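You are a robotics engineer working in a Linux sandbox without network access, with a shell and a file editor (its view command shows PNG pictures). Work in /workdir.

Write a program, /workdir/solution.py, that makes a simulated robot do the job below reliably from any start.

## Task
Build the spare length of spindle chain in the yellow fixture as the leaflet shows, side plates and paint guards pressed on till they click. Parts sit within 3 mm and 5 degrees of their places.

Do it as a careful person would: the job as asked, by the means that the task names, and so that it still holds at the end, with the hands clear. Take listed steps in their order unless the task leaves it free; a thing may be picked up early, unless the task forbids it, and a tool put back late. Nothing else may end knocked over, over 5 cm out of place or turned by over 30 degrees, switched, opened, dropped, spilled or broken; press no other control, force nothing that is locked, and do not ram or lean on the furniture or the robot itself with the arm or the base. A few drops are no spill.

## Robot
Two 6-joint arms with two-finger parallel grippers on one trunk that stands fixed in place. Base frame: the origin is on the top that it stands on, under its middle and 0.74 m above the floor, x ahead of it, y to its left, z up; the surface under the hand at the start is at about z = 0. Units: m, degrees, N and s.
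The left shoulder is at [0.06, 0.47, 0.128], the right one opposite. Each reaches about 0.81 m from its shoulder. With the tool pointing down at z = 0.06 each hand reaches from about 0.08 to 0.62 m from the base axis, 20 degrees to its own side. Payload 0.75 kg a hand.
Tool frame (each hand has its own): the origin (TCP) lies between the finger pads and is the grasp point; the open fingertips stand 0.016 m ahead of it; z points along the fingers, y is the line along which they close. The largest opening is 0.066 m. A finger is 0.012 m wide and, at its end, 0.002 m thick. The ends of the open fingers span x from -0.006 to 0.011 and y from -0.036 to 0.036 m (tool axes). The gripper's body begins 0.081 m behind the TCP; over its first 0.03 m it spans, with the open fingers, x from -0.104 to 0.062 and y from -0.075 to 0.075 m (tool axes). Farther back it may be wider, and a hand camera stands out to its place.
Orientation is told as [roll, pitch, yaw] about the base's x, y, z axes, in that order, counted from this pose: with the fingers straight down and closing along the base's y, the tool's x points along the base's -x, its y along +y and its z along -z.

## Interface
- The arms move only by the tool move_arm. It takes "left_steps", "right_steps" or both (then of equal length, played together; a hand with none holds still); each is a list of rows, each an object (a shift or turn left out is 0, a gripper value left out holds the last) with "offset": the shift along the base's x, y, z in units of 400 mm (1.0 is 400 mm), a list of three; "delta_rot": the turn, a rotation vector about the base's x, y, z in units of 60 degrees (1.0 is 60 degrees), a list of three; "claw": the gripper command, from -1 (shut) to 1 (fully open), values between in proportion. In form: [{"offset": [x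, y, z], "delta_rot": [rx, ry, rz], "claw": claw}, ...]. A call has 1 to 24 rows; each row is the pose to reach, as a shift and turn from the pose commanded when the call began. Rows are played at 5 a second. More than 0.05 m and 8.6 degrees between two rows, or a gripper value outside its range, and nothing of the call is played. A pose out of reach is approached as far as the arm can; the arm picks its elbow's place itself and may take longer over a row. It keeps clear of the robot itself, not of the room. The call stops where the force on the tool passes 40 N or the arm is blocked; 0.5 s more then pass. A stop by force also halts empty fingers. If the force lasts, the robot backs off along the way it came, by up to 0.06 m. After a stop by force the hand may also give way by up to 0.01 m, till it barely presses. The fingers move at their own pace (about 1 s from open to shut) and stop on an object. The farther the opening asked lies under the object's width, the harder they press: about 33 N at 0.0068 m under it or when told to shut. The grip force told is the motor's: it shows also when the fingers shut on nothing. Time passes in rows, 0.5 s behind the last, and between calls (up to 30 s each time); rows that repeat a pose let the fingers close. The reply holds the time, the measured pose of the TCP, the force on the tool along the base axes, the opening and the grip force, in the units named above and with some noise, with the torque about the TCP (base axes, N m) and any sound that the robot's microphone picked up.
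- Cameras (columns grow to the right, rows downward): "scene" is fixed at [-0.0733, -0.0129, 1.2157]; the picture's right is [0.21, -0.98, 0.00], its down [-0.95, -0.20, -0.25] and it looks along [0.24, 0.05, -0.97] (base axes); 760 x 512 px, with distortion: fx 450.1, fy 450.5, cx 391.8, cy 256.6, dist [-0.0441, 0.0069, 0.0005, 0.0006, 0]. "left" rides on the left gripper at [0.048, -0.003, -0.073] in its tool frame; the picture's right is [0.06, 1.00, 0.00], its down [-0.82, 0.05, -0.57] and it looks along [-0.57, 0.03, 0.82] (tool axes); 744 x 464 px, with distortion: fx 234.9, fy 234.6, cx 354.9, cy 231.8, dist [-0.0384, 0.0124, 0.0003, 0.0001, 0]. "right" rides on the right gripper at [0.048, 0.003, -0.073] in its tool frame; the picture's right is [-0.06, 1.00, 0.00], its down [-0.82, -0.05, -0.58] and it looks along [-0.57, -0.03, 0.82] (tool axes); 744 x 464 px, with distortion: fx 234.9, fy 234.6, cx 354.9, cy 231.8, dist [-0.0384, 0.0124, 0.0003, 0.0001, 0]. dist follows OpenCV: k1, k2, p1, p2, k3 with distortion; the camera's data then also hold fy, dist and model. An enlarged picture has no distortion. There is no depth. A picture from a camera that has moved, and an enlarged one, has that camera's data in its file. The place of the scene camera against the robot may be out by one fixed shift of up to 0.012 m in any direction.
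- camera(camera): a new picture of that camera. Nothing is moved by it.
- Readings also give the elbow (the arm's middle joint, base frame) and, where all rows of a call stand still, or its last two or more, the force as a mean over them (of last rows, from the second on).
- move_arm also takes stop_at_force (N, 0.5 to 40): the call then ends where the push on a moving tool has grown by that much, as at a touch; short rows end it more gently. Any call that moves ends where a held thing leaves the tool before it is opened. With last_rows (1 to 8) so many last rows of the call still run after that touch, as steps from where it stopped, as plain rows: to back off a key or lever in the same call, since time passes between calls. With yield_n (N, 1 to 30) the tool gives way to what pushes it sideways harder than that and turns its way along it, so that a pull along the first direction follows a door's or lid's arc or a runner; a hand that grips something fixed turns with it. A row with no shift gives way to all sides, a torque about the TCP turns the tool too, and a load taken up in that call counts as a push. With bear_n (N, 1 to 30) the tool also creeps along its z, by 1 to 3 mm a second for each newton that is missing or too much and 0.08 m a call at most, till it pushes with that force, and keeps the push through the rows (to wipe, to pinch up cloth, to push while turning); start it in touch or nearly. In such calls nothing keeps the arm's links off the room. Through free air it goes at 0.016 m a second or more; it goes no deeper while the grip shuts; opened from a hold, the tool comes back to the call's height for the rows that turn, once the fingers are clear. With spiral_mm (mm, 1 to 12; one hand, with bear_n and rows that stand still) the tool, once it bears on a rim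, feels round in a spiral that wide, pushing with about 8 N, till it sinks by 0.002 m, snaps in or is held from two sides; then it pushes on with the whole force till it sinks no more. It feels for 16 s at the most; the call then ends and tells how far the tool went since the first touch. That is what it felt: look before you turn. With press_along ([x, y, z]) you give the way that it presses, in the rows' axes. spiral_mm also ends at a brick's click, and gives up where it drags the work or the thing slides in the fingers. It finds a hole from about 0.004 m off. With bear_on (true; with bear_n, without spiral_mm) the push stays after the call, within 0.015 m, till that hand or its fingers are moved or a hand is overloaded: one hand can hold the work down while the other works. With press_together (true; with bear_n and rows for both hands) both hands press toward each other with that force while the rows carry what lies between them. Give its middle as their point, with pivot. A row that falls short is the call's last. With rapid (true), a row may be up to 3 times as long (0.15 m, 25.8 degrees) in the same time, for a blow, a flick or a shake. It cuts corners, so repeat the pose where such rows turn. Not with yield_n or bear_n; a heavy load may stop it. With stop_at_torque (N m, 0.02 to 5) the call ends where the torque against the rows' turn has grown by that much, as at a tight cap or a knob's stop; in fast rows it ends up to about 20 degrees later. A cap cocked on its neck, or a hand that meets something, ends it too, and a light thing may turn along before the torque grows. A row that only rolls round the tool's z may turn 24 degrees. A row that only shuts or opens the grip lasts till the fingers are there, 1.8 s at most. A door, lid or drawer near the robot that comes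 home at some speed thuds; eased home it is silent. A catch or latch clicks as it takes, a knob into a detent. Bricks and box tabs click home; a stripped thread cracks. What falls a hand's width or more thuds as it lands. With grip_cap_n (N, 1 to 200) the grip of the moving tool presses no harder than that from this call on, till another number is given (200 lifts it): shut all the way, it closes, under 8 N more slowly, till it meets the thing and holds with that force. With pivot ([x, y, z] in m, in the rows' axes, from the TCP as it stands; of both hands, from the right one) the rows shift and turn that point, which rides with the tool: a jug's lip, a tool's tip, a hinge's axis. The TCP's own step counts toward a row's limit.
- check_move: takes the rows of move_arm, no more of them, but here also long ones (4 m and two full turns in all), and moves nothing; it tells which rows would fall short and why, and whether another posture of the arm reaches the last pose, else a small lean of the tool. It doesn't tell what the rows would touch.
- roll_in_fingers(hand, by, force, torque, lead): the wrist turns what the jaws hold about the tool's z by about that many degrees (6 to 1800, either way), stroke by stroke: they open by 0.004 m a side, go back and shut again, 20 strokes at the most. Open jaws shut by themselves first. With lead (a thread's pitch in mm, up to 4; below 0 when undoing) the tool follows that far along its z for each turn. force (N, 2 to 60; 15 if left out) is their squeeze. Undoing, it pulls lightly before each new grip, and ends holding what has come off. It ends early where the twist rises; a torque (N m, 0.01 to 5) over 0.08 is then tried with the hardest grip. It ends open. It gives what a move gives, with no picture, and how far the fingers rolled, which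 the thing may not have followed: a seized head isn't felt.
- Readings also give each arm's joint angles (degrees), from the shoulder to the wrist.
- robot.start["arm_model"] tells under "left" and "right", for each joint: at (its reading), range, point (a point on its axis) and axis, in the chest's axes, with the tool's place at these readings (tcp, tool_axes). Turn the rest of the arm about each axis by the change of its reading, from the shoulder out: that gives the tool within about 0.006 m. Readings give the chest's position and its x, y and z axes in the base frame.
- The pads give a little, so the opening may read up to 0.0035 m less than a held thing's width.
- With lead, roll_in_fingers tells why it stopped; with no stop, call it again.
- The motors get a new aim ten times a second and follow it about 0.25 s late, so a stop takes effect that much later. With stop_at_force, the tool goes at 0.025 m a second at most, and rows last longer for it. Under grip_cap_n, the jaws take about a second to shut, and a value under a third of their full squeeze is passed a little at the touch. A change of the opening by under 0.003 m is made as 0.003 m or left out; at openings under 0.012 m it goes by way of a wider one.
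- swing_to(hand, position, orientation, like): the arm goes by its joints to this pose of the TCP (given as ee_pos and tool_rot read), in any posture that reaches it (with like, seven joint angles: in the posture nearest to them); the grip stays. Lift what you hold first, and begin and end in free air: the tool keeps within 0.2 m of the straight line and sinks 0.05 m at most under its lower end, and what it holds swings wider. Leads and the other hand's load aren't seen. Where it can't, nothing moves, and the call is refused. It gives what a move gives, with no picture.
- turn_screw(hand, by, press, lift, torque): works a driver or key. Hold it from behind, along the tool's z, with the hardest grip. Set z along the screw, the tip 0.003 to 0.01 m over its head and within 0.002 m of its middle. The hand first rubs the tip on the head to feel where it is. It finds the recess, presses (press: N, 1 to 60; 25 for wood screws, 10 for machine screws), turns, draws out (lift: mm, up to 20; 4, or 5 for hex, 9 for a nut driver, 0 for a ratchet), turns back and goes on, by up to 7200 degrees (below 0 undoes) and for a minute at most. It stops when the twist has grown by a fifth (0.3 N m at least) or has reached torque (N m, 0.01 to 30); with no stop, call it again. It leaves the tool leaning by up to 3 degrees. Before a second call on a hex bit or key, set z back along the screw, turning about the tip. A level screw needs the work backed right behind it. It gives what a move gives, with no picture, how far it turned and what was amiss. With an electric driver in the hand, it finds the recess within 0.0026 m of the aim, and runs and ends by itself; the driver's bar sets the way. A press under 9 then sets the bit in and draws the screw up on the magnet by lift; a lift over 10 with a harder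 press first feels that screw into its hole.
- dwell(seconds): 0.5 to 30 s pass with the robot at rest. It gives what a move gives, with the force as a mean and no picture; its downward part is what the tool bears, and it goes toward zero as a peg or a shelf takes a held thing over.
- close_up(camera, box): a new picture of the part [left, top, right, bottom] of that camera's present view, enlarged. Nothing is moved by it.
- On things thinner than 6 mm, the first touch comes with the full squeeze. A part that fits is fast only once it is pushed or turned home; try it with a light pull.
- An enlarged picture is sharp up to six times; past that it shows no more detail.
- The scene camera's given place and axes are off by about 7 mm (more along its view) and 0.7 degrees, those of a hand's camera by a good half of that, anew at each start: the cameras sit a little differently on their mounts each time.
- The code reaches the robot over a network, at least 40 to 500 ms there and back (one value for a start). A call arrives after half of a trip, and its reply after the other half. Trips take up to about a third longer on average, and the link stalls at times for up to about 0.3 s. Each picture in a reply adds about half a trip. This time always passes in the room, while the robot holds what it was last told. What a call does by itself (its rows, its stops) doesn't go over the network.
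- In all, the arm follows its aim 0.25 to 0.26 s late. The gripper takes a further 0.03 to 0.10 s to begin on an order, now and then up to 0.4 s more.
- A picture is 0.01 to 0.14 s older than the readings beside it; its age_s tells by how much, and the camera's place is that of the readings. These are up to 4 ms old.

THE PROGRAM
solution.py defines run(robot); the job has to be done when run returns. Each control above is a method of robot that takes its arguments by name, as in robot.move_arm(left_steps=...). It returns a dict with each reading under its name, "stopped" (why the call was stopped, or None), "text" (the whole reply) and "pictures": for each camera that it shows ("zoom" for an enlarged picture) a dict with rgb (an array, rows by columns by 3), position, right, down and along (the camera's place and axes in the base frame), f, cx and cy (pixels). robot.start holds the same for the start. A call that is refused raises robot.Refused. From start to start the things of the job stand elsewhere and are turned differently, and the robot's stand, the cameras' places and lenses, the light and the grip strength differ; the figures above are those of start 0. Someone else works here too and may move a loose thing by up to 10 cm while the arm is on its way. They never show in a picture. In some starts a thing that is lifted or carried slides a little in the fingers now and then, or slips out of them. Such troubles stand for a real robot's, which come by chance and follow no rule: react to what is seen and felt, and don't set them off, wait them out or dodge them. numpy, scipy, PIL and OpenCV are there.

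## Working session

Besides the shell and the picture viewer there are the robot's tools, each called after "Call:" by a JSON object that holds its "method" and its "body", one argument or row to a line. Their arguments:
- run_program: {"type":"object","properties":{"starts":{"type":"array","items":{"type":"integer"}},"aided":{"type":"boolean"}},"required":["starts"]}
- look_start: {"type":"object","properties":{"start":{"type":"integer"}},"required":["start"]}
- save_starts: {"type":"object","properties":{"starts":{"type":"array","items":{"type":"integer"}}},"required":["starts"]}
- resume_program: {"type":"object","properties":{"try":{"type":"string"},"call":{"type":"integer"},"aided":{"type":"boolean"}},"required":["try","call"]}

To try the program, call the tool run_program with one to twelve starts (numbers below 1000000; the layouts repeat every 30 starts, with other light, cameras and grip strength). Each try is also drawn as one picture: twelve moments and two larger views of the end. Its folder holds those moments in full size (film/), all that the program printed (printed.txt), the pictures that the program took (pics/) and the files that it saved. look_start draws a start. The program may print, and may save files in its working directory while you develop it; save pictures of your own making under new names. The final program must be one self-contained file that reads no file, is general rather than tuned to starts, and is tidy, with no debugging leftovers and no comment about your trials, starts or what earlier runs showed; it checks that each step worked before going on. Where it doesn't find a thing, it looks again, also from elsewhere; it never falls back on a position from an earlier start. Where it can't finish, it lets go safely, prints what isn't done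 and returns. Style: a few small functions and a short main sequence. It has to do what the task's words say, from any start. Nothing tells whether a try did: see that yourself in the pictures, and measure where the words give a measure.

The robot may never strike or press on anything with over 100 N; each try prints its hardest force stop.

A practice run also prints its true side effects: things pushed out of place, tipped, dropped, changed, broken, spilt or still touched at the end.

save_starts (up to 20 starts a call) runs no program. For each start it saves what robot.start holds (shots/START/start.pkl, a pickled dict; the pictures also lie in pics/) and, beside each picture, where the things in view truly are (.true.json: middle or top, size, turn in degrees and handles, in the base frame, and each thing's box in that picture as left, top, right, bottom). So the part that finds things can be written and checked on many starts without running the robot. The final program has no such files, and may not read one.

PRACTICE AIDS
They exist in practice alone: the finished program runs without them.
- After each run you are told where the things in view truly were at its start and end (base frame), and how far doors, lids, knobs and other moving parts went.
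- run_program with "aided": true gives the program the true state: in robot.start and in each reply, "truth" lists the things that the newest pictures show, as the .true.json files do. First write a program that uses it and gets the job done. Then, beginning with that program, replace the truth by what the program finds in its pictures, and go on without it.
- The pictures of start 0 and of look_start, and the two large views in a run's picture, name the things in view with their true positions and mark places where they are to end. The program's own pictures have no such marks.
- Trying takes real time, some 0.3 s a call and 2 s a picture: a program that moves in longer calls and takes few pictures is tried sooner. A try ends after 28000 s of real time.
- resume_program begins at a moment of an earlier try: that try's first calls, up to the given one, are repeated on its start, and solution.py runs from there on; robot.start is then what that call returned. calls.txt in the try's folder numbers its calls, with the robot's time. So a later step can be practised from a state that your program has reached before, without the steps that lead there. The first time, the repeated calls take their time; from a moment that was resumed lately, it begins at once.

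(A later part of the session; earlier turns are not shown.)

```bash
cd /workdir && cat dev/t42.py; cat dev/rec.py; cat dev/u.py
```

```text
from rec import *
from solution import *
np.set_printoptions(linewidth=200,suppress=True,precision=1)
num=lambda l,k: np.array(re.search(k+r'=\[(.*?)\]',l).group(1).split(),float)
stats={}
for a in actions(sys.argv[1]):
    if a['what']!='TAKE': continue
    rows=[]; sett=[]
    for l in a['lines']:
        if 'settle' in l: sett.append(num(l,'miss'))
        if ' measure ' in l: last=int(l.split()[0]); moff=num(l,'off'); mseat=num(l,'seat')
        if 'entered' in l: v,items=a['V'][last]; T=items[1][1]; way=unit((T[:3,3]-v.camera()[:3,3])*(1,1,0)); B=np.array([way,np.cross(Z,way),Z]); ent=B@T[:3,:3]@num(l,'off')[:3]; ns=len(sett); ms=B@sett[-1]; sett=[]; q=v.joints/DEG
        if 'RETRY' in l or 'PLACED' in l:
            ok='PLACED' in l; rows.append((ok,ns,ms,ent,B@T[:3,:3]@moff[:3],q))
    if rows:
        stats.setdefault(a['kind'].name,[]).append((len(rows),rows[0][1]))
        if len(rows)>1 and a['kind'].name in sys.argv[2]:
            print(a['start'],a['n'],a['kind'].name,a['side'],a['hold'],'q',rows[0][5].round())
            for r in rows: print('    ','ok ' if r[0] else 'NO ',r[1],'settle',r[2],'entered',r[3],'seen',r[4])
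for k,r in stats.items(): r=np.array(r); print(k,len(r),'first',(r[:,0]==1).sum(),'settles',np.bincount(r[:,1]))
# recorded actions of a run: cell before, views with restored pictures
import sys; sys.path.insert(0,'/workdir'); sys.path.insert(0,'/workdir/dev')
import solution as M, glob, re, numpy as np, os, cv2
from PIL import Image
import u
def actions(run,starts=None):
    for d in sorted(glob.glob(f'/workdir/runs/{run}_start*'),key=lambda d:int(d.split('start')[1])):
        st=int(d.split('start')[1])
        if starts and st not in starts: continue
        V={v.n:(v,items) for v,items in M.undump(d+'/views.pkl',many=True)}; P=u.picfiles(d)
        cells=sorted(int(f.split('cell')[-1][:-4]) for f in glob.glob(d+'/cell*.pkl'))
        a=None
        for l in open(d+'/notes.txt'):
            w=l.split()
            if 'TAKE' in l or 'PRESS' in l:
                if a: yield a
                n=int(w[0]); a=dict(start=st,d=d,n=n,what=w[2],kind=M.KINDS[' '.join(w[3:5])],side=w[5],hold=w[6],cell=d+'/cell%d.pkl'%max(c for c in cells if c<=n),lines=[],V=V,P=P)
            if a: a['lines'].append(l)
        if a: yield a
def view(a,n):
    v,items=a['V'][n]
    v.rgb=np.array(Image.open(a['P'][n]).convert('RGB'))
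    v.log=np.log(cv2.GaussianBlur(v.rgb.astype(np.float32),(0,0),0.7)+12); v.colour=np.exp(v.log)
    return v,items
def seat_solids(a,T):
    cell=M.undump(a['cell']); step=[s for s in M.LEAFLET_STEPS if s.kind is a['kind']][0]
    s=M.inv(cell.fixture.pose)@T; u_=min(step.places,key=lambda u:abs(u*1e-3-s[0,3]))
    yaw=np.arctan2(s[1,0],s[0,0]); k=len(a['kind'].turns); yaw=np.round(yaw/(2*np.pi/k))*2*np.pi/k
    seat=M.pose((u_*1e-3,0,step.height*1e-3),yaw*M.Z)
    return cell,seat,M.built(cell,seat)
import sys; sys.path.insert(0,'/workdir/src')
import glob,pickle,json,time
import numpy as np,cv2
from PIL import Image
from tools import load,readlog,hcat
np.set_printoptions(linewidth=220,suppress=True,precision=2)
class Fake:
    def __init__(s,d):
        s.log=readlog(d); s.start=s.log[0][3]
def rgb(view): return np.clip(view.colour-12,0,255).astype(np.uint8)
def overlay(M,view,items,k=1,gain=1.0):
    im=cv2.resize(rgb(view),None,fx=k,fy=k,interpolation=cv2.INTER_CUBIC); eye=np.linalg.inv(view.camera())
    if gain!=1: im=(255*(im/255.)**(1/gain)).astype(np.uint8)
    for n,(solids,T) in enumerate(items):
        cover=[(s,eye@t) for j,(s,t) in enumerate(items) if j!=n]
        for p in M.outline(view,solids,eye@T,cover,spacing=5/k)[1]:
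            cv2.circle(im,tuple(np.round(((p+.5)*k-.5)*16).astype(int)),9,[(255,0,0),(255,0,255),(0,0,255)][n%3],-1,cv2.LINE_AA,4)
    return im
def picfiles(d):
    ns=[l[0] for l in readlog(d) if l[1] in ('camera','close_up')]
    fs=sorted(glob.glob(d+'/pics/*.png'),key=lambda f:int(f.split('/')[-1].split('_')[0]))
    fs=fs[len(fs)-len(ns):]
    return dict(zip(ns,fs))
def restore(d,views):
    P=picfiles(d)
    for v in views:
        v.colour=cv2.GaussianBlur(np.array(Image.open(P[v.n]).convert('RGB')).astype(np.float32),(0,0),0.7)+12
def truth(n):
    out={}
    for f in glob.glob(f'/workdir/shots/{n}/pics/*.true.json'):
        j=json.load(open(f)); j=j if isinstance(j,list) else j.get('things',j)
        for t in j: out[(t['name'],tuple(t['centre']))]=t
    return list(out.values())
def grid(ims,cols,w=None):
    if w: ims=[cv2.resize(i,(w,int(i.shape[0]*w/i.shape[1])),interpolation=cv2.INTER_AREA) for i in ims]
    h=max(i.shape[0] for i in ims); w=max(i.shape[1] for i in ims); W=np.zeros((h*((len(ims)+cols-1)//cols),w*cols,3),np.uint8)
    for k,i in enumerate(ims): W[k//cols*h:k//cols*h+i.shape[0],k%cols*w:k%cols*w+i.shape[1]]=i
    Image.fromarray(W).save('/workdir/pics/m.png')
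def moves(M,d):
    """list of (n, side, aims[rows,6], read_before, read_after, reply, kw)"""
    out=[]; aim={}; read={}
    def rd(r,s): return M.joints_for(sh[s],M.pose(r[s+'_ee_pos'],M.Rotation.from_euler('xyz',r[s+'_tool_rot'],degrees=True).as_rotvec())@M.DOWN)
    sh={'left':np.array([.06,.47,.128]),'right':np.array([.06,-.47,.128])}
    for n,name,kw,r,_ in readlog(d):
        if name=='start':
            for s in sh: read[s]=rd(r,s)
        if name=='swing_to':
            s=kw['hand']; aim[s]=M.pose(kw['position'],M.Rotation.from_euler('xyz',kw['orientation'],degrees=True).as_rotvec())@M.DOWN; read[s]=rd(r,s)
        if name=='move_arm':
            for s in sh:
                if s+'_steps' in kw:
                    Ts=[]
                    for row in kw[s+'_steps']:
                        T=M.pose(turn=np.array(row.get('delta_rot',[0,0,0]))*60*M.DEG)@aim[s]; T[:3,3]=aim[s][:3,3]+np.array(row.get('offset',[0,0,0]))*.4; Ts.append(T)
                    q=M.joints_for(sh[s],np.array([aim[s]]+Ts)); aim[s]=Ts[-1]; a=rd(r,s); out.append((n,s,q,read[s],a,r,kw)); read[s]=a
    return out
```

```bash
cd /workdir/dev && python3 t42.py 018 "pin link,roller link,side plate,silver spindle,black spindle,paint guard"
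```

```text
1 27 pin link left 0 q [-60.  20.   7.  -7.  64. 118.]
     NO  10 settle [ 1.  -0.6  1.6] entered [-4.6  1.1  4.8] seen [2.4 0.4 8.8]
     ok  6 settle [ 0.5 -0.  -0.4] entered [0.3 2.2 3.5] seen [-0.5 -0.   1.2]
1 98 pin link left 2 q [-67.  29.  -7.   3.  67. 107.]
     NO  2 settle [-0.1 -0.3  0.4] entered [ 0.  -0.1  2.8] seen [ 0.  -0.2  3. ]
     ok  4 settle [-0.  -0.1 -0.7] entered [0.7 0.3 0.8] seen [0.9 0.3 1.7]
2 54 pin link left 0 q [-67.  37. -22.  -1.  76. 122.]
     NO  1 settle [-0.4  0.   0. ] entered [-0.7  0.6  2.3] seen [-1.   0.4  2.6]
     NO  5 settle [-0.1  0.2 -0.4] entered [ 0.2 -0.4  5.2] seen [-1.9  1.6  2.9]
     NO  7 settle [-0.5  0.2  0.7] entered [-0.8  3.3  5.1] seen [-0.1  0.5  2.7]
     NO  9 settle [ 0.3 -0.3  1.6] entered [0.  0.1 2.6] seen [-0.2  0.3  2.6]
     NO  3 settle [0.3 0.  0.9] entered [-1.   2.5  7.2] seen [-1.3  1.7  4.9]
     NO  1 settle [ 0.2 -0.2  0.6] entered [0.9 0.7 0.1] seen [0.1 0.1 3. ]
     NO  6 settle [0.3 0.3 0.5] entered [ 0.6  0.1 -0.5] seen [-0.   0.1  2.7]
2 158 pin link left 0 q [-67.  37. -22.  -1.  76. 122.]
     NO  8 settle [-0.1 -0.1 -1.1] entered [-0.2  0.7  2.3] seen [-0.2  0.4  2.8]
     NO  9 settle [-0.3 -0.3 -0.9] entered [-0.6  0.   4.8] seen [-0.5  0.7  5.1]
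     NO  10 settle [-1.3  0.5 -0.7] entered [-1.1  1.1  2.8] seen [-1.5  1.   3.3]
     NO  9 settle [ 0.3 -0.2 -0.9] entered [-0.4 -0.2  5.2] seen [-2.2  1.8  3.5]
     ok  5 settle [ 0.   0.2 -0.8] entered [0.4 1.2 2.9] seen [ 1.2 -0.4  0.6]
2 358 side plate right 0 q [ 64.  22.  -2.  -0.  71. -25.]
     NO  4 settle [-0.3 -0.2  1.3] entered [ 0.7 -1.2 23. ] seen [ 0.2 -1.2 23.7]
     ok  1 settle [0.6 0.1 1.1] entered [ 0.5 -0.2 18.7] seen [ 0.4 -0.4  0.2]
2 403 side plate right 0 q [ 67.  34. -22.  -0.  79. -22.]
     NO  2 settle [-0.1 -0.6  1.2] entered [ 1.  -2.1 22.2] seen [ 0.5 -1.8 24.2]
     NO  1 settle [ 0.1  0.2 -0.4] entered [ 0.8 -0.4 23.4] seen [ 0.3  0.1 24.6]
     ok  1 settle [-0.  -0.2  0.6] entered [ 0.5 -0.6 16.9] seen [ 1.2 -0.6  0.5]
7 163 roller link left 1 q [-69.  37. -29.  -0.  73.  21.]
     NO  3 settle [0.6 0.1 0.4] entered [ 1.8  0.3 41.3] seen [ 1.7  0.2 41. ]
     ok  2 settle [ 0.3 -0.2 -1.4] entered [-0.2 -0.4 35.2] seen [ 0.2 -1.  -0.8]
9 150 roller link left 4 q [ -65.   25.   -5.   -9.   54. -147.]
     NO  4 settle [-0.5  0.1 -0.4] entered [-0.7  0.3 35.4] seen [ 0.2 -0.5 12.7]
     ok  4 settle [ 0.4 -0.1  0. ] entered [ 0.7 -0.2 36.4] seen [-0.5 -0.6  0.2]
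9 317 silver spindle left 8 q [-39.   8.  16. -39.  76. 113.]
     NO  3 settle [0.6 0.4 0. ] entered [ 4.5  2.8 24.1] seen [ 1.4  2.1 25.2]
     ok  4 settle [-0.8  0.3 -0.5] entered [-1.8 -0.3 12.4] seen [-3.6 -0.7  4.6]
9 463 paint guard left 0 q [-31.   3.  17. -46.  88. 116.]
     NO  1 settle [ 0.1  0.8 -0.7] entered [ 2.7  2.7 15.9] seen [ 0.4  1.2 16.8]
     ok  1 settle [-0.6  0.4 -0.6] entered [-0.9  0.2  7.3] seen [0.  0.1 2.9]
13 27 pin link right 0 q [61. 23.  4.  4. 64. 60.]
     NO  10 settle [ 1.2  0.1 -0.1] entered [0.8 0.6 3.5] seen [0.9 0.5 3. ]
     ok  1 settle [ 0.3 -0.1  1.1] entered [0.3 0.3 3.1] seen [0.2 0.1 0.6]
15 49 pin link left 0 q [-70.  36. -20.   3.  71. 107.]
     NO  6 settle [ 0.3 -0.5 -0.5] entered [ 0.1 -0.1  4.9] seen [-0.7  2.2  2.7]
     NO  3 settle [-0.1  0.  -0.2] entered [-0.1  0.5  2.4] seen [-0.5  1.   3. ]
     NO  8 settle [-0.1  0.2  0.1] entered [-0.4  0.9  2.7] seen [-0.6  1.2  3.1]
     NO  5 settle [ 0.2  0.3 -1.3] entered [-0.5  0.6  4.9] seen [-0.8  1.7  3.2]
     ok  4 settle [-0.   0.3  0.9] entered [-2.5  3.3  5.1] seen [11.6 -3.6 -0.1]
15 247 roller link left 3 q [-72.  45. -41.  -3.  66.  22.]
     NO  2 settle [0.1 0.5 0.5] entered [ 1.3  0.7 36.6] seen [ 2.5  1.  18.9]
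     ok  1 settle [-0.3  0.3 -1.9] entered [-0.5 -0.1 35.2] seen [-0.9 -0.6  0.8]
16 190 roller link left 4 q [ -68.   43.  -38.   -7.   68. -156.]
     NO  4 settle [-0.3 -0.6  0.5] entered [-1.1 -1.1 37.7] seen [ 1.1 -0.4 20. ]
     NO  1 settle [-0.3  0.4 -0.5] entered [-0.8 -0.  36.9] seen [-0.8  0.1 19.1]
     ok  3 settle [ 0.6 -0.1  1.2] entered [ 1.3  0.2 35.8] seen [0.1 0.2 0.6]
16 307 side plate right 1 q [ 67.  39. -28.   7.  68. -18.]
     NO  2 settle [0.3 0.1 1.1] entered [ 1.9 -0.7 25.4] seen [ 2.2 -0.7 25.2]
     ok  2 settle [-0.   0.6  0. ] entered [-0.1 -0.  18.3] seen [ 0.2 -0.   2.2]
pin link 38 first 32 settles [0 7 8 5 3 5 3 1 2 2 2]
roller link 48 first 44 settles [ 0 18 15  6  7  0  1  1]
side plate 35 first 32 settles [ 0 11 17  4  2  1]
silver spindle 23 first 22 settles [ 0  1 12  7  3]
black spindle 44 first 44 settles [ 0  9 24  7  4]
paint guard 44 first 43 settles [ 0 25 14  5]
```

```bash
cd /workdir && for d in runs/018_*; do echo $d snaps: $(grep -c "heard=.*snap" $d/notes.txt) presses: $(grep -c PRESS $d/notes.txt) forces: $(grep "heard=.*snap" $d/notes.txt | awk '{print $4}' | tr '\n' ' '); done; grep -h "heard=" runs/018_*/notes.txt | sed 's/.*heard=//' | sort | uniq -c; python3 - <<'E'
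import glob
from PIL import Image
ims=[]
for d in sorted(glob.glob('runs/018_*'),key=lambda d:int(d.split('start')[1])):
    f=sorted(glob.glob(d+'/film/*.png'))[-1]; im=Image.open(f); print(d,im.size); ims.append(im)
w,h=420,300
W=Image.new('RGB',(w*4,h*3))
for k,im in enumerate(ims):
    a,b=im.size; W.paste(im.crop((int(a*.25),int(b*.2),int(a*.8),int(b*.78))).resize((w,h),Image.LANCZOS),(k%4*w,k//4*h))
W.save('pics/m.png')
E
```

```text
runs/018_start1 snaps: 7 presses: 7 forces: 12 21 12 29 21 36 25
runs/018_start10 snaps: 7 presses: 7 forces: 25 25 17 33 33 25 29
runs/018_start13 snaps: 7 presses: 7 forces: 17 21 25 33 36 33 36
runs/018_start14 snaps: 7 presses: 7 forces: 12 25 17 25 29 36 29
runs/018_start15 snaps: 1 presses: 13 forces: 21
runs/018_start16 snaps: 7 presses: 7 forces: 25 12 12 29 25 29 33
runs/018_start18 snaps: 7 presses: 7 forces: 21 29 21 29 17 36 21
runs/018_start19 snaps: 7 presses: 7 forces: 25 17 21 29 29 29 25
runs/018_start2 snaps: 7 presses: 7 forces: 21 21 17 36 36 25 33
runs/018_start6 snaps: 7 presses: 7 forces: 25 25 21 29 29 33 25
runs/018_start7 snaps: 7 presses: 7 forces: 21 17 12 29 29 29 25
runs/018_start9 snaps: 7 presses: 7 forces: 17 21 12 25 25 25 21
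    397 None stop=False
     12 None stop=True
     78 snap stop=False
runs/018_start1 (640, 400)
runs/018_start2 (640, 400)
runs/018_start6 (640, 400)
runs/018_start7 (640, 400)
runs/018_start9 (640, 400)
runs/018_start10 (640, 400)
runs/018_start13 (640, 400)
runs/018_start14 (640, 400)
runs/018_start15 (640, 400)
runs/018_start16 (640, 400)
runs/018_start18 (640, 400)
runs/018_start19 (640, 400)
```

View /workdir/pics/m.png

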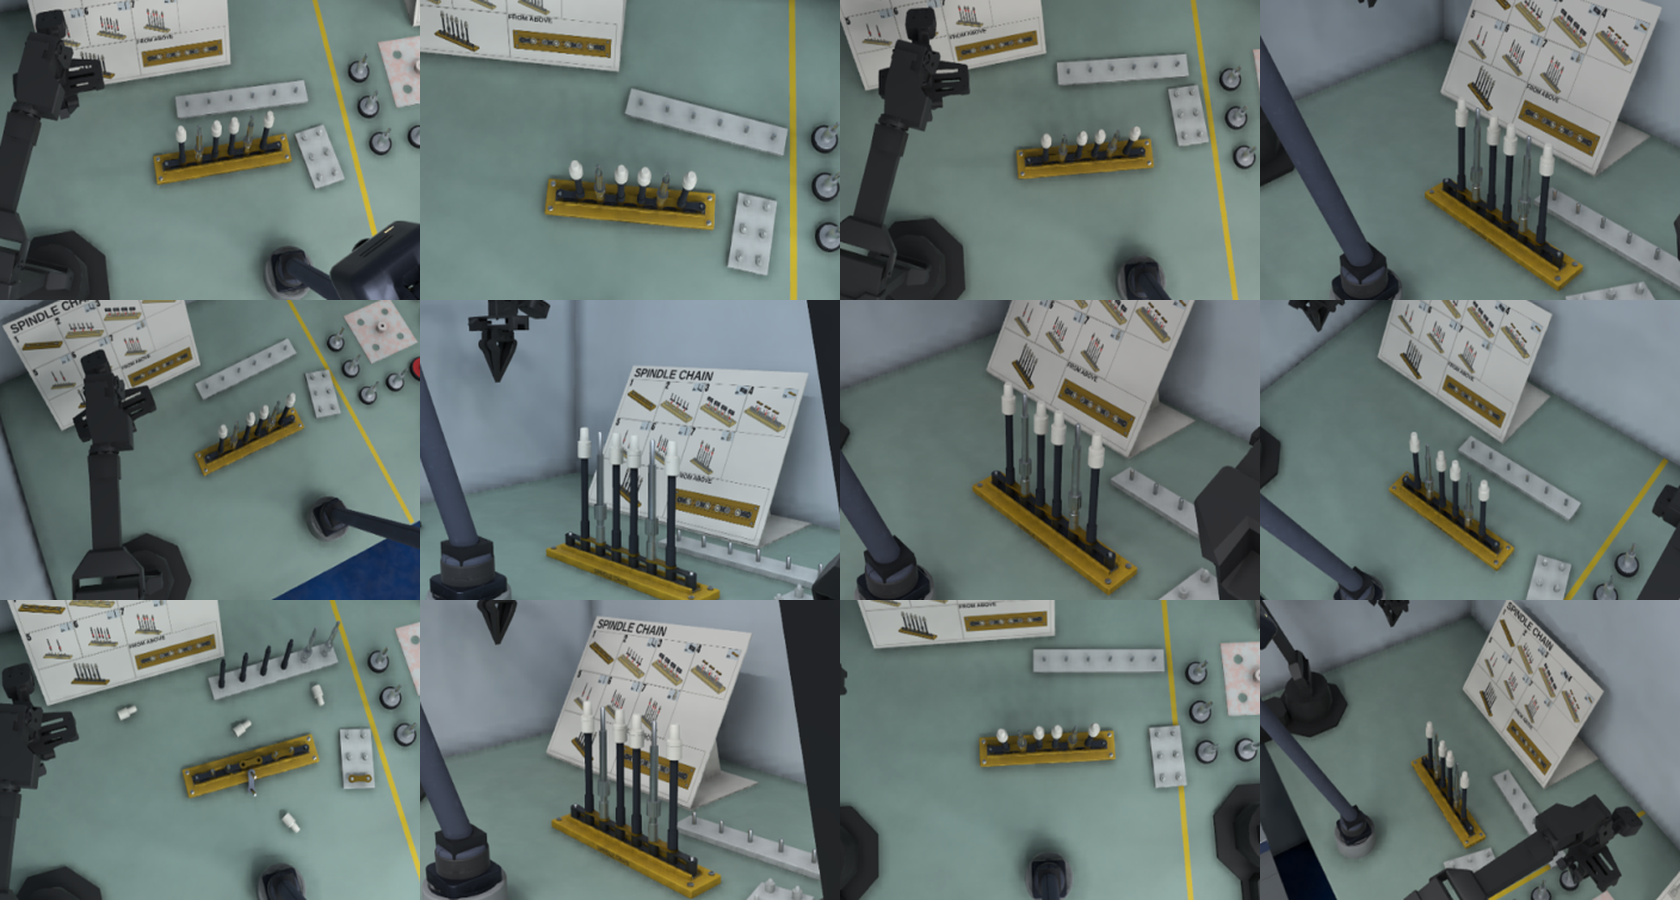

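```bash
cd /workdir && for s in 14 6; do echo == $s; grep -n -B4 -A3 TROUBLE runs/018_start$s/notes.txt | cut -c1-420; done; echo == 9; awk '$1>=317 && $1<=385' runs/018_start9/notes.txt | grep -v -E "settle|  seat" | cut -c1-200
```

```text
== 14
114-139 237s TAKE roller link left 3 1.87 [125.2 259.0 8.4] [251.5 20.0 15.0]
115-143 248s spot roller link 0.61 step=[1.9 -1.2 0.7 0.0 -0.0 0.7]
116-146 251s spot roller link 0.62 step=[0.5 -0.2 0.0 0.0 -0.0 0.1]
117-148 254s gripped 10.40 miss=[-0.8 -0.9 1.1 0.2 -0.4 0.1] F=[0.6 -0.3 5.5]
118:149 256s TROUBLE the left arm stopped: stopped in row 5 (left hand): the held thing left the tool; the commanded pose is now the measured one 
119-175 303s stock [('fix', 251, -15, 18, 0.0), ('rac', 429, -71, 3, 0.64), ('tra', 250, -267, 11, 0.59), ('lea', 570, 217, 134, 0.5), ('bla', 430, -47, 75, 0.82), ('sid', 206, -281, 22, 0.79), ('bla', 429, -94, 74, 0.79), ('bla', 429, 4, 76, 0.79), ('bla', 426, 56, 77, 0.77), ('sid', 293, -249, 22, 0.74), ('sid', 250, -264, 22, 0.71), ('sil', 432, -194, 85, 0.52), ('sil', 429, -144, 85, 0.51), ('pai', 245, 233, 10, 
120-175 303s TAKE roller link left 4 1.83 [126.8 260.1 8.3] [251.5 20.0 15.0]
121-178 322s spot roller link 0.70 step=[1.8 1.5 -0.2 -0.0 0.0 0.6]
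== 6
2-27 54s TAKE pin link left 0 0.96 [130.5 215.7 23.3] [250.8 91.0 12.0]
3-30 78s spot pin link 0.65 step=[0.7 1.2 0.0 -0.9 0.5 0.2]
4-33 82s spot pin link 0.66 step=[0.3 0.3 -0.4 0.1 0.0 0.0]
5-35 87s gripped 40.70 miss=[0.5 -0.1 -0.1 0.0 0.0 0.0] F=[-0.5 -1.1 3.9]
6:36 89s TROUBLE the left arm stopped: stopped in row 6 (left hand): the held thing left the tool; the commanded pose is now the measured one 
7-61 145s stock [('fix', 251, 91, 18, 0.0), ('rac', 438, -16, 3, 0.53), ('tra', 323, -151, 15, 0.53), ('lea', 541, 371, 130, 0.68), ('bla', 435, 11, 75, 0.81), ('bla', 436, 60, 75, 0.81), ('bla', 435, -38, 75, 0.79), ('bla', 437, 110, 75, 0.77), ('sid', 277, -152, 26, 0.7), ('sid', 369, -146, 25, 0.63), ('sid', 323, -147, 25, 0.63), ('sil', 435, -138, 87, 0.53), ('sil', 435, -88, 87, 0.49), ('rol', 324, 290, 9, 0.9),
8-61 145s TAKE pin link left 0 0.94 [193.9 158.0 23.4] [250.8 91.0 12.0]
9-64 169s spot pin link 0.58 step=[-0.1 1.1 -0.9 -0.2 -0.2 0.6]
--
98-150 340s TAKE roller link left 0 0.86 [324.0 290.1 8.8] [250.6 57.6 15.0]
99-152 343s spot roller link 0.65 step=[-0.5 -2.9 -0.1 0.2 -0.0 0.3]
100-155 347s spot roller link 0.61 step=[0.3 -0.5 -0.2 0.1 0.0 0.1]
101-157 351s gripped 10.60 miss=[0.5 -1.1 1.6 0.1 0.0 0.1] F=[-0.7 1.0 3.5]
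102:158 353s TROUBLE the left arm stopped: stopped in row 6 (left hand): the held thing left the tool; the commanded pose is now the measured one 
103-183 409s stock [('fix', 251, 93, 18, 0.0), ('rac', 437, -14, 5, 0.64), ('tra', 321, -149, 16, 0.46), ('lea', 539, 374, 134, 0.65), ('bla', 438, 60, 78, 0.78), ('bla', 437, 10, 77, 0.69), ('bla', 446, -31, 76, 0.67), ('sid', 276, -149, 27, 0.66), ('bla', 438, 111, 78, 0.64), ('sid', 322, -143, 27, 0.63), ('sid', 367, -145, 26, 0.63), ('sil', 433, -136, 87, 0.49), ('sil', 433, -87, 88, 0.44), ('rol', 325, 431, 9, 0
104-183 409s TAKE roller link left 0 0.71 [315.0 280.8 9.6] [250.6 57.6 15.0]
105-186 433s spot roller link 0.67 step=[1.0 -1.8 -1.0 0.2 -0.0 0.8]
== 9
317 555s PLACED silver spindle 0.57 off=[-0.4 -0.0 0.9 -0.0 -1.2 -0.1]
317 555s TAKE silver spindle left 8 3.44 [437.3 -66.2 87.3] [257.4 144.6 36.0]
320 564s spot silver spindle 0.59 step=[3.6 5.2 0.5 0.3 -0.1 -0.7]
323 568s spot silver spindle 0.61 step=[1.3 0.1 1.5 -0.1 0.1 -0.4]
325 571s gripped 10.50 miss=[0.6 0.9 -0.1 -0.1 0.1 0.3] F=[-2.2 1.3 2.0]
326 573s lifted 10.50
328 578s locate 0.64 step=[1.5 0.4 2.3]
328 578s   moved [-0.2 -0.6 0.5]
329 578s   in fingers 0.59 [-1.8 -1.8 0.9 -0.1 0.8 -0.7] 10.50
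329 578s measure seat=[0.6 0.2 -0.7 0.1 0.4 0.1] off=[-1.2 -2.5 79.8 -0.8 0.7 0.4]
331 581s   in fingers 0.59 [-0.1 0.6 0.4 -0.1 0.3 -0.0] 10.20
331 581s measure seat=[1.4 -0.1 -1.0 -0.2 -0.3 0.1] off=[-2.9 0.0 27.9 0.1 0.9 -0.2]
335 591s entered off=[4.3 3.0 24.1 0.9 -1.0 0.1] F=[-1.4 2.0 11.5]
336 591s   in fingers 0.56 [-0.2 0.0 -0.5 0.4 1.9 -0.4] 10.20
336 591s measure seat=[0.4 0.2 -0.8 0.0 -0.1 0.1] off=[1.2 2.2 25.2 0.4 1.0 0.1]
336 591s RETRY
338 593s   in fingers 0.60 [0.0 -0.5 0.2 -0.3 -0.0 -0.2] 10.20
338 593s measure seat=[0.3 0.0 -0.7 0.1 -0.0 0.1] off=[1.5 2.4 34.9 0.3 0.7 0.2]
340 595s   in fingers 0.59 [-0.4 0.2 -0.1 -0.1 0.3 -0.0] 10.20
340 595s measure seat=[0.6 0.1 -0.1 -0.0 -0.1 0.1] off=[-1.1 1.4 28.7 0.0 0.5 0.0]
345 608s entered off=[-1.8 -0.3 12.4 -0.1 0.1 -0.3] F=[-0.1 0.7 0.2]
346 610s down off=[0.2 -0.4 4.2 -0.1 -0.6 -0.2] F=[-0.4 -0.2 0.9] stop=True
347 610s   in fingers 0.57 [-0.2 -0.3 -0.1 -0.0 2.1 -0.1] 10.50
347 610s measure seat=[1.1 0.2 -0.4 -0.2 -0.1 0.0] off=[-3.6 -0.8 4.6 0.1 1.7 -0.1]
351 615s PLACED silver spindle 0.69 off=[0.2 -0.5 3.5 -0.4 -0.7 0.3]
351 615s TROUBLE a silver spindle does not sit in its place 
353 622s TAKE silver spindle left 1 0.06 [258.0 144.9 118.0] [257.5 144.4 36.0]
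355 625s spot silver spindle 0.52 step=[0.4 -1.5 -3.0 0.3 -1.1 -0.8]
358 629s spot silver spindle 0.60 step=[0.4 0.3 -0.4 0.0 -0.0 0.2]
360 632s gripped 10.20 miss=[0.1 -0.0 1.0 -0.1 0.0 0.1] F=[-0.6 0.0 2.9]
361 634s lifted 10.20
363 638s locate 0.63 step=[0.4 2.1 -1.4]
363 638s   moved [0.0 0.2 -0.0]
364 638s   in fingers 0.59 [-0.4 -0.9 0.9 0.4 0.4 -0.1] 10.20
364 638s measure seat=[0.2 -0.5 0.5 0.1 0.2 -0.1] off=[-1.4 -0.6 77.9 -0.5 0.4 0.2]
366 642s   in fingers 0.63 [0.5 0.1 -1.0 -0.1 -0.2 0.1] 10.20
366 642s measure seat=[-0.3 0.0 0.4 -0.0 0.0 0.0] off=[-0.9 0.4 27.0 -0.1 -0.1 0.1]
370 651s entered off=[-0.6 -0.3 15.5 -0.2 0.1 -0.3] F=[-0.7 -0.8 -0.5]
371 653s down off=[0.2 -0.3 -0.8 -0.2 -0.0 -0.3] F=[-0.7 -0.1 4.4] stop=False
372 653s   in fingers 0.62 [0.3 -0.2 -0.5 -0.1 0.2 -0.0] 10.20
372 653s measure seat=[0.0 -0.1 0.4 -0.0 0.0 -0.0] off=[-0.6 -0.2 -0.8 -0.0 0.1 -0.2]
375 657s PLACED silver spindle 0.49 off=[-0.2 -0.0 -0.6 0.2 -0.6 -0.0]
375 657s TAKE black spindle left 0 0.22 [430.0 131.9 77.4] [257.3 179.6 36.0]
377 661s spot black spindle 0.84 step=[-2.4 6.8 0.6 0.3 -0.1 -0.1]
380 664s spot black spindle 0.88 step=[0.1 -0.3 -0.4 -0.0 -0.1 -0.1]
382 668s gripped 10.20 miss=[0.5 -0.2 -0.0 0.1 0.1 0.1] F=[-1.2 1.1 1.5]
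383 670s lifted 10.20
385 673s locate 0.55 step=[1.7 -0.6 1.1]
385 673s   moved [0.0 -0.2 0.1]
```

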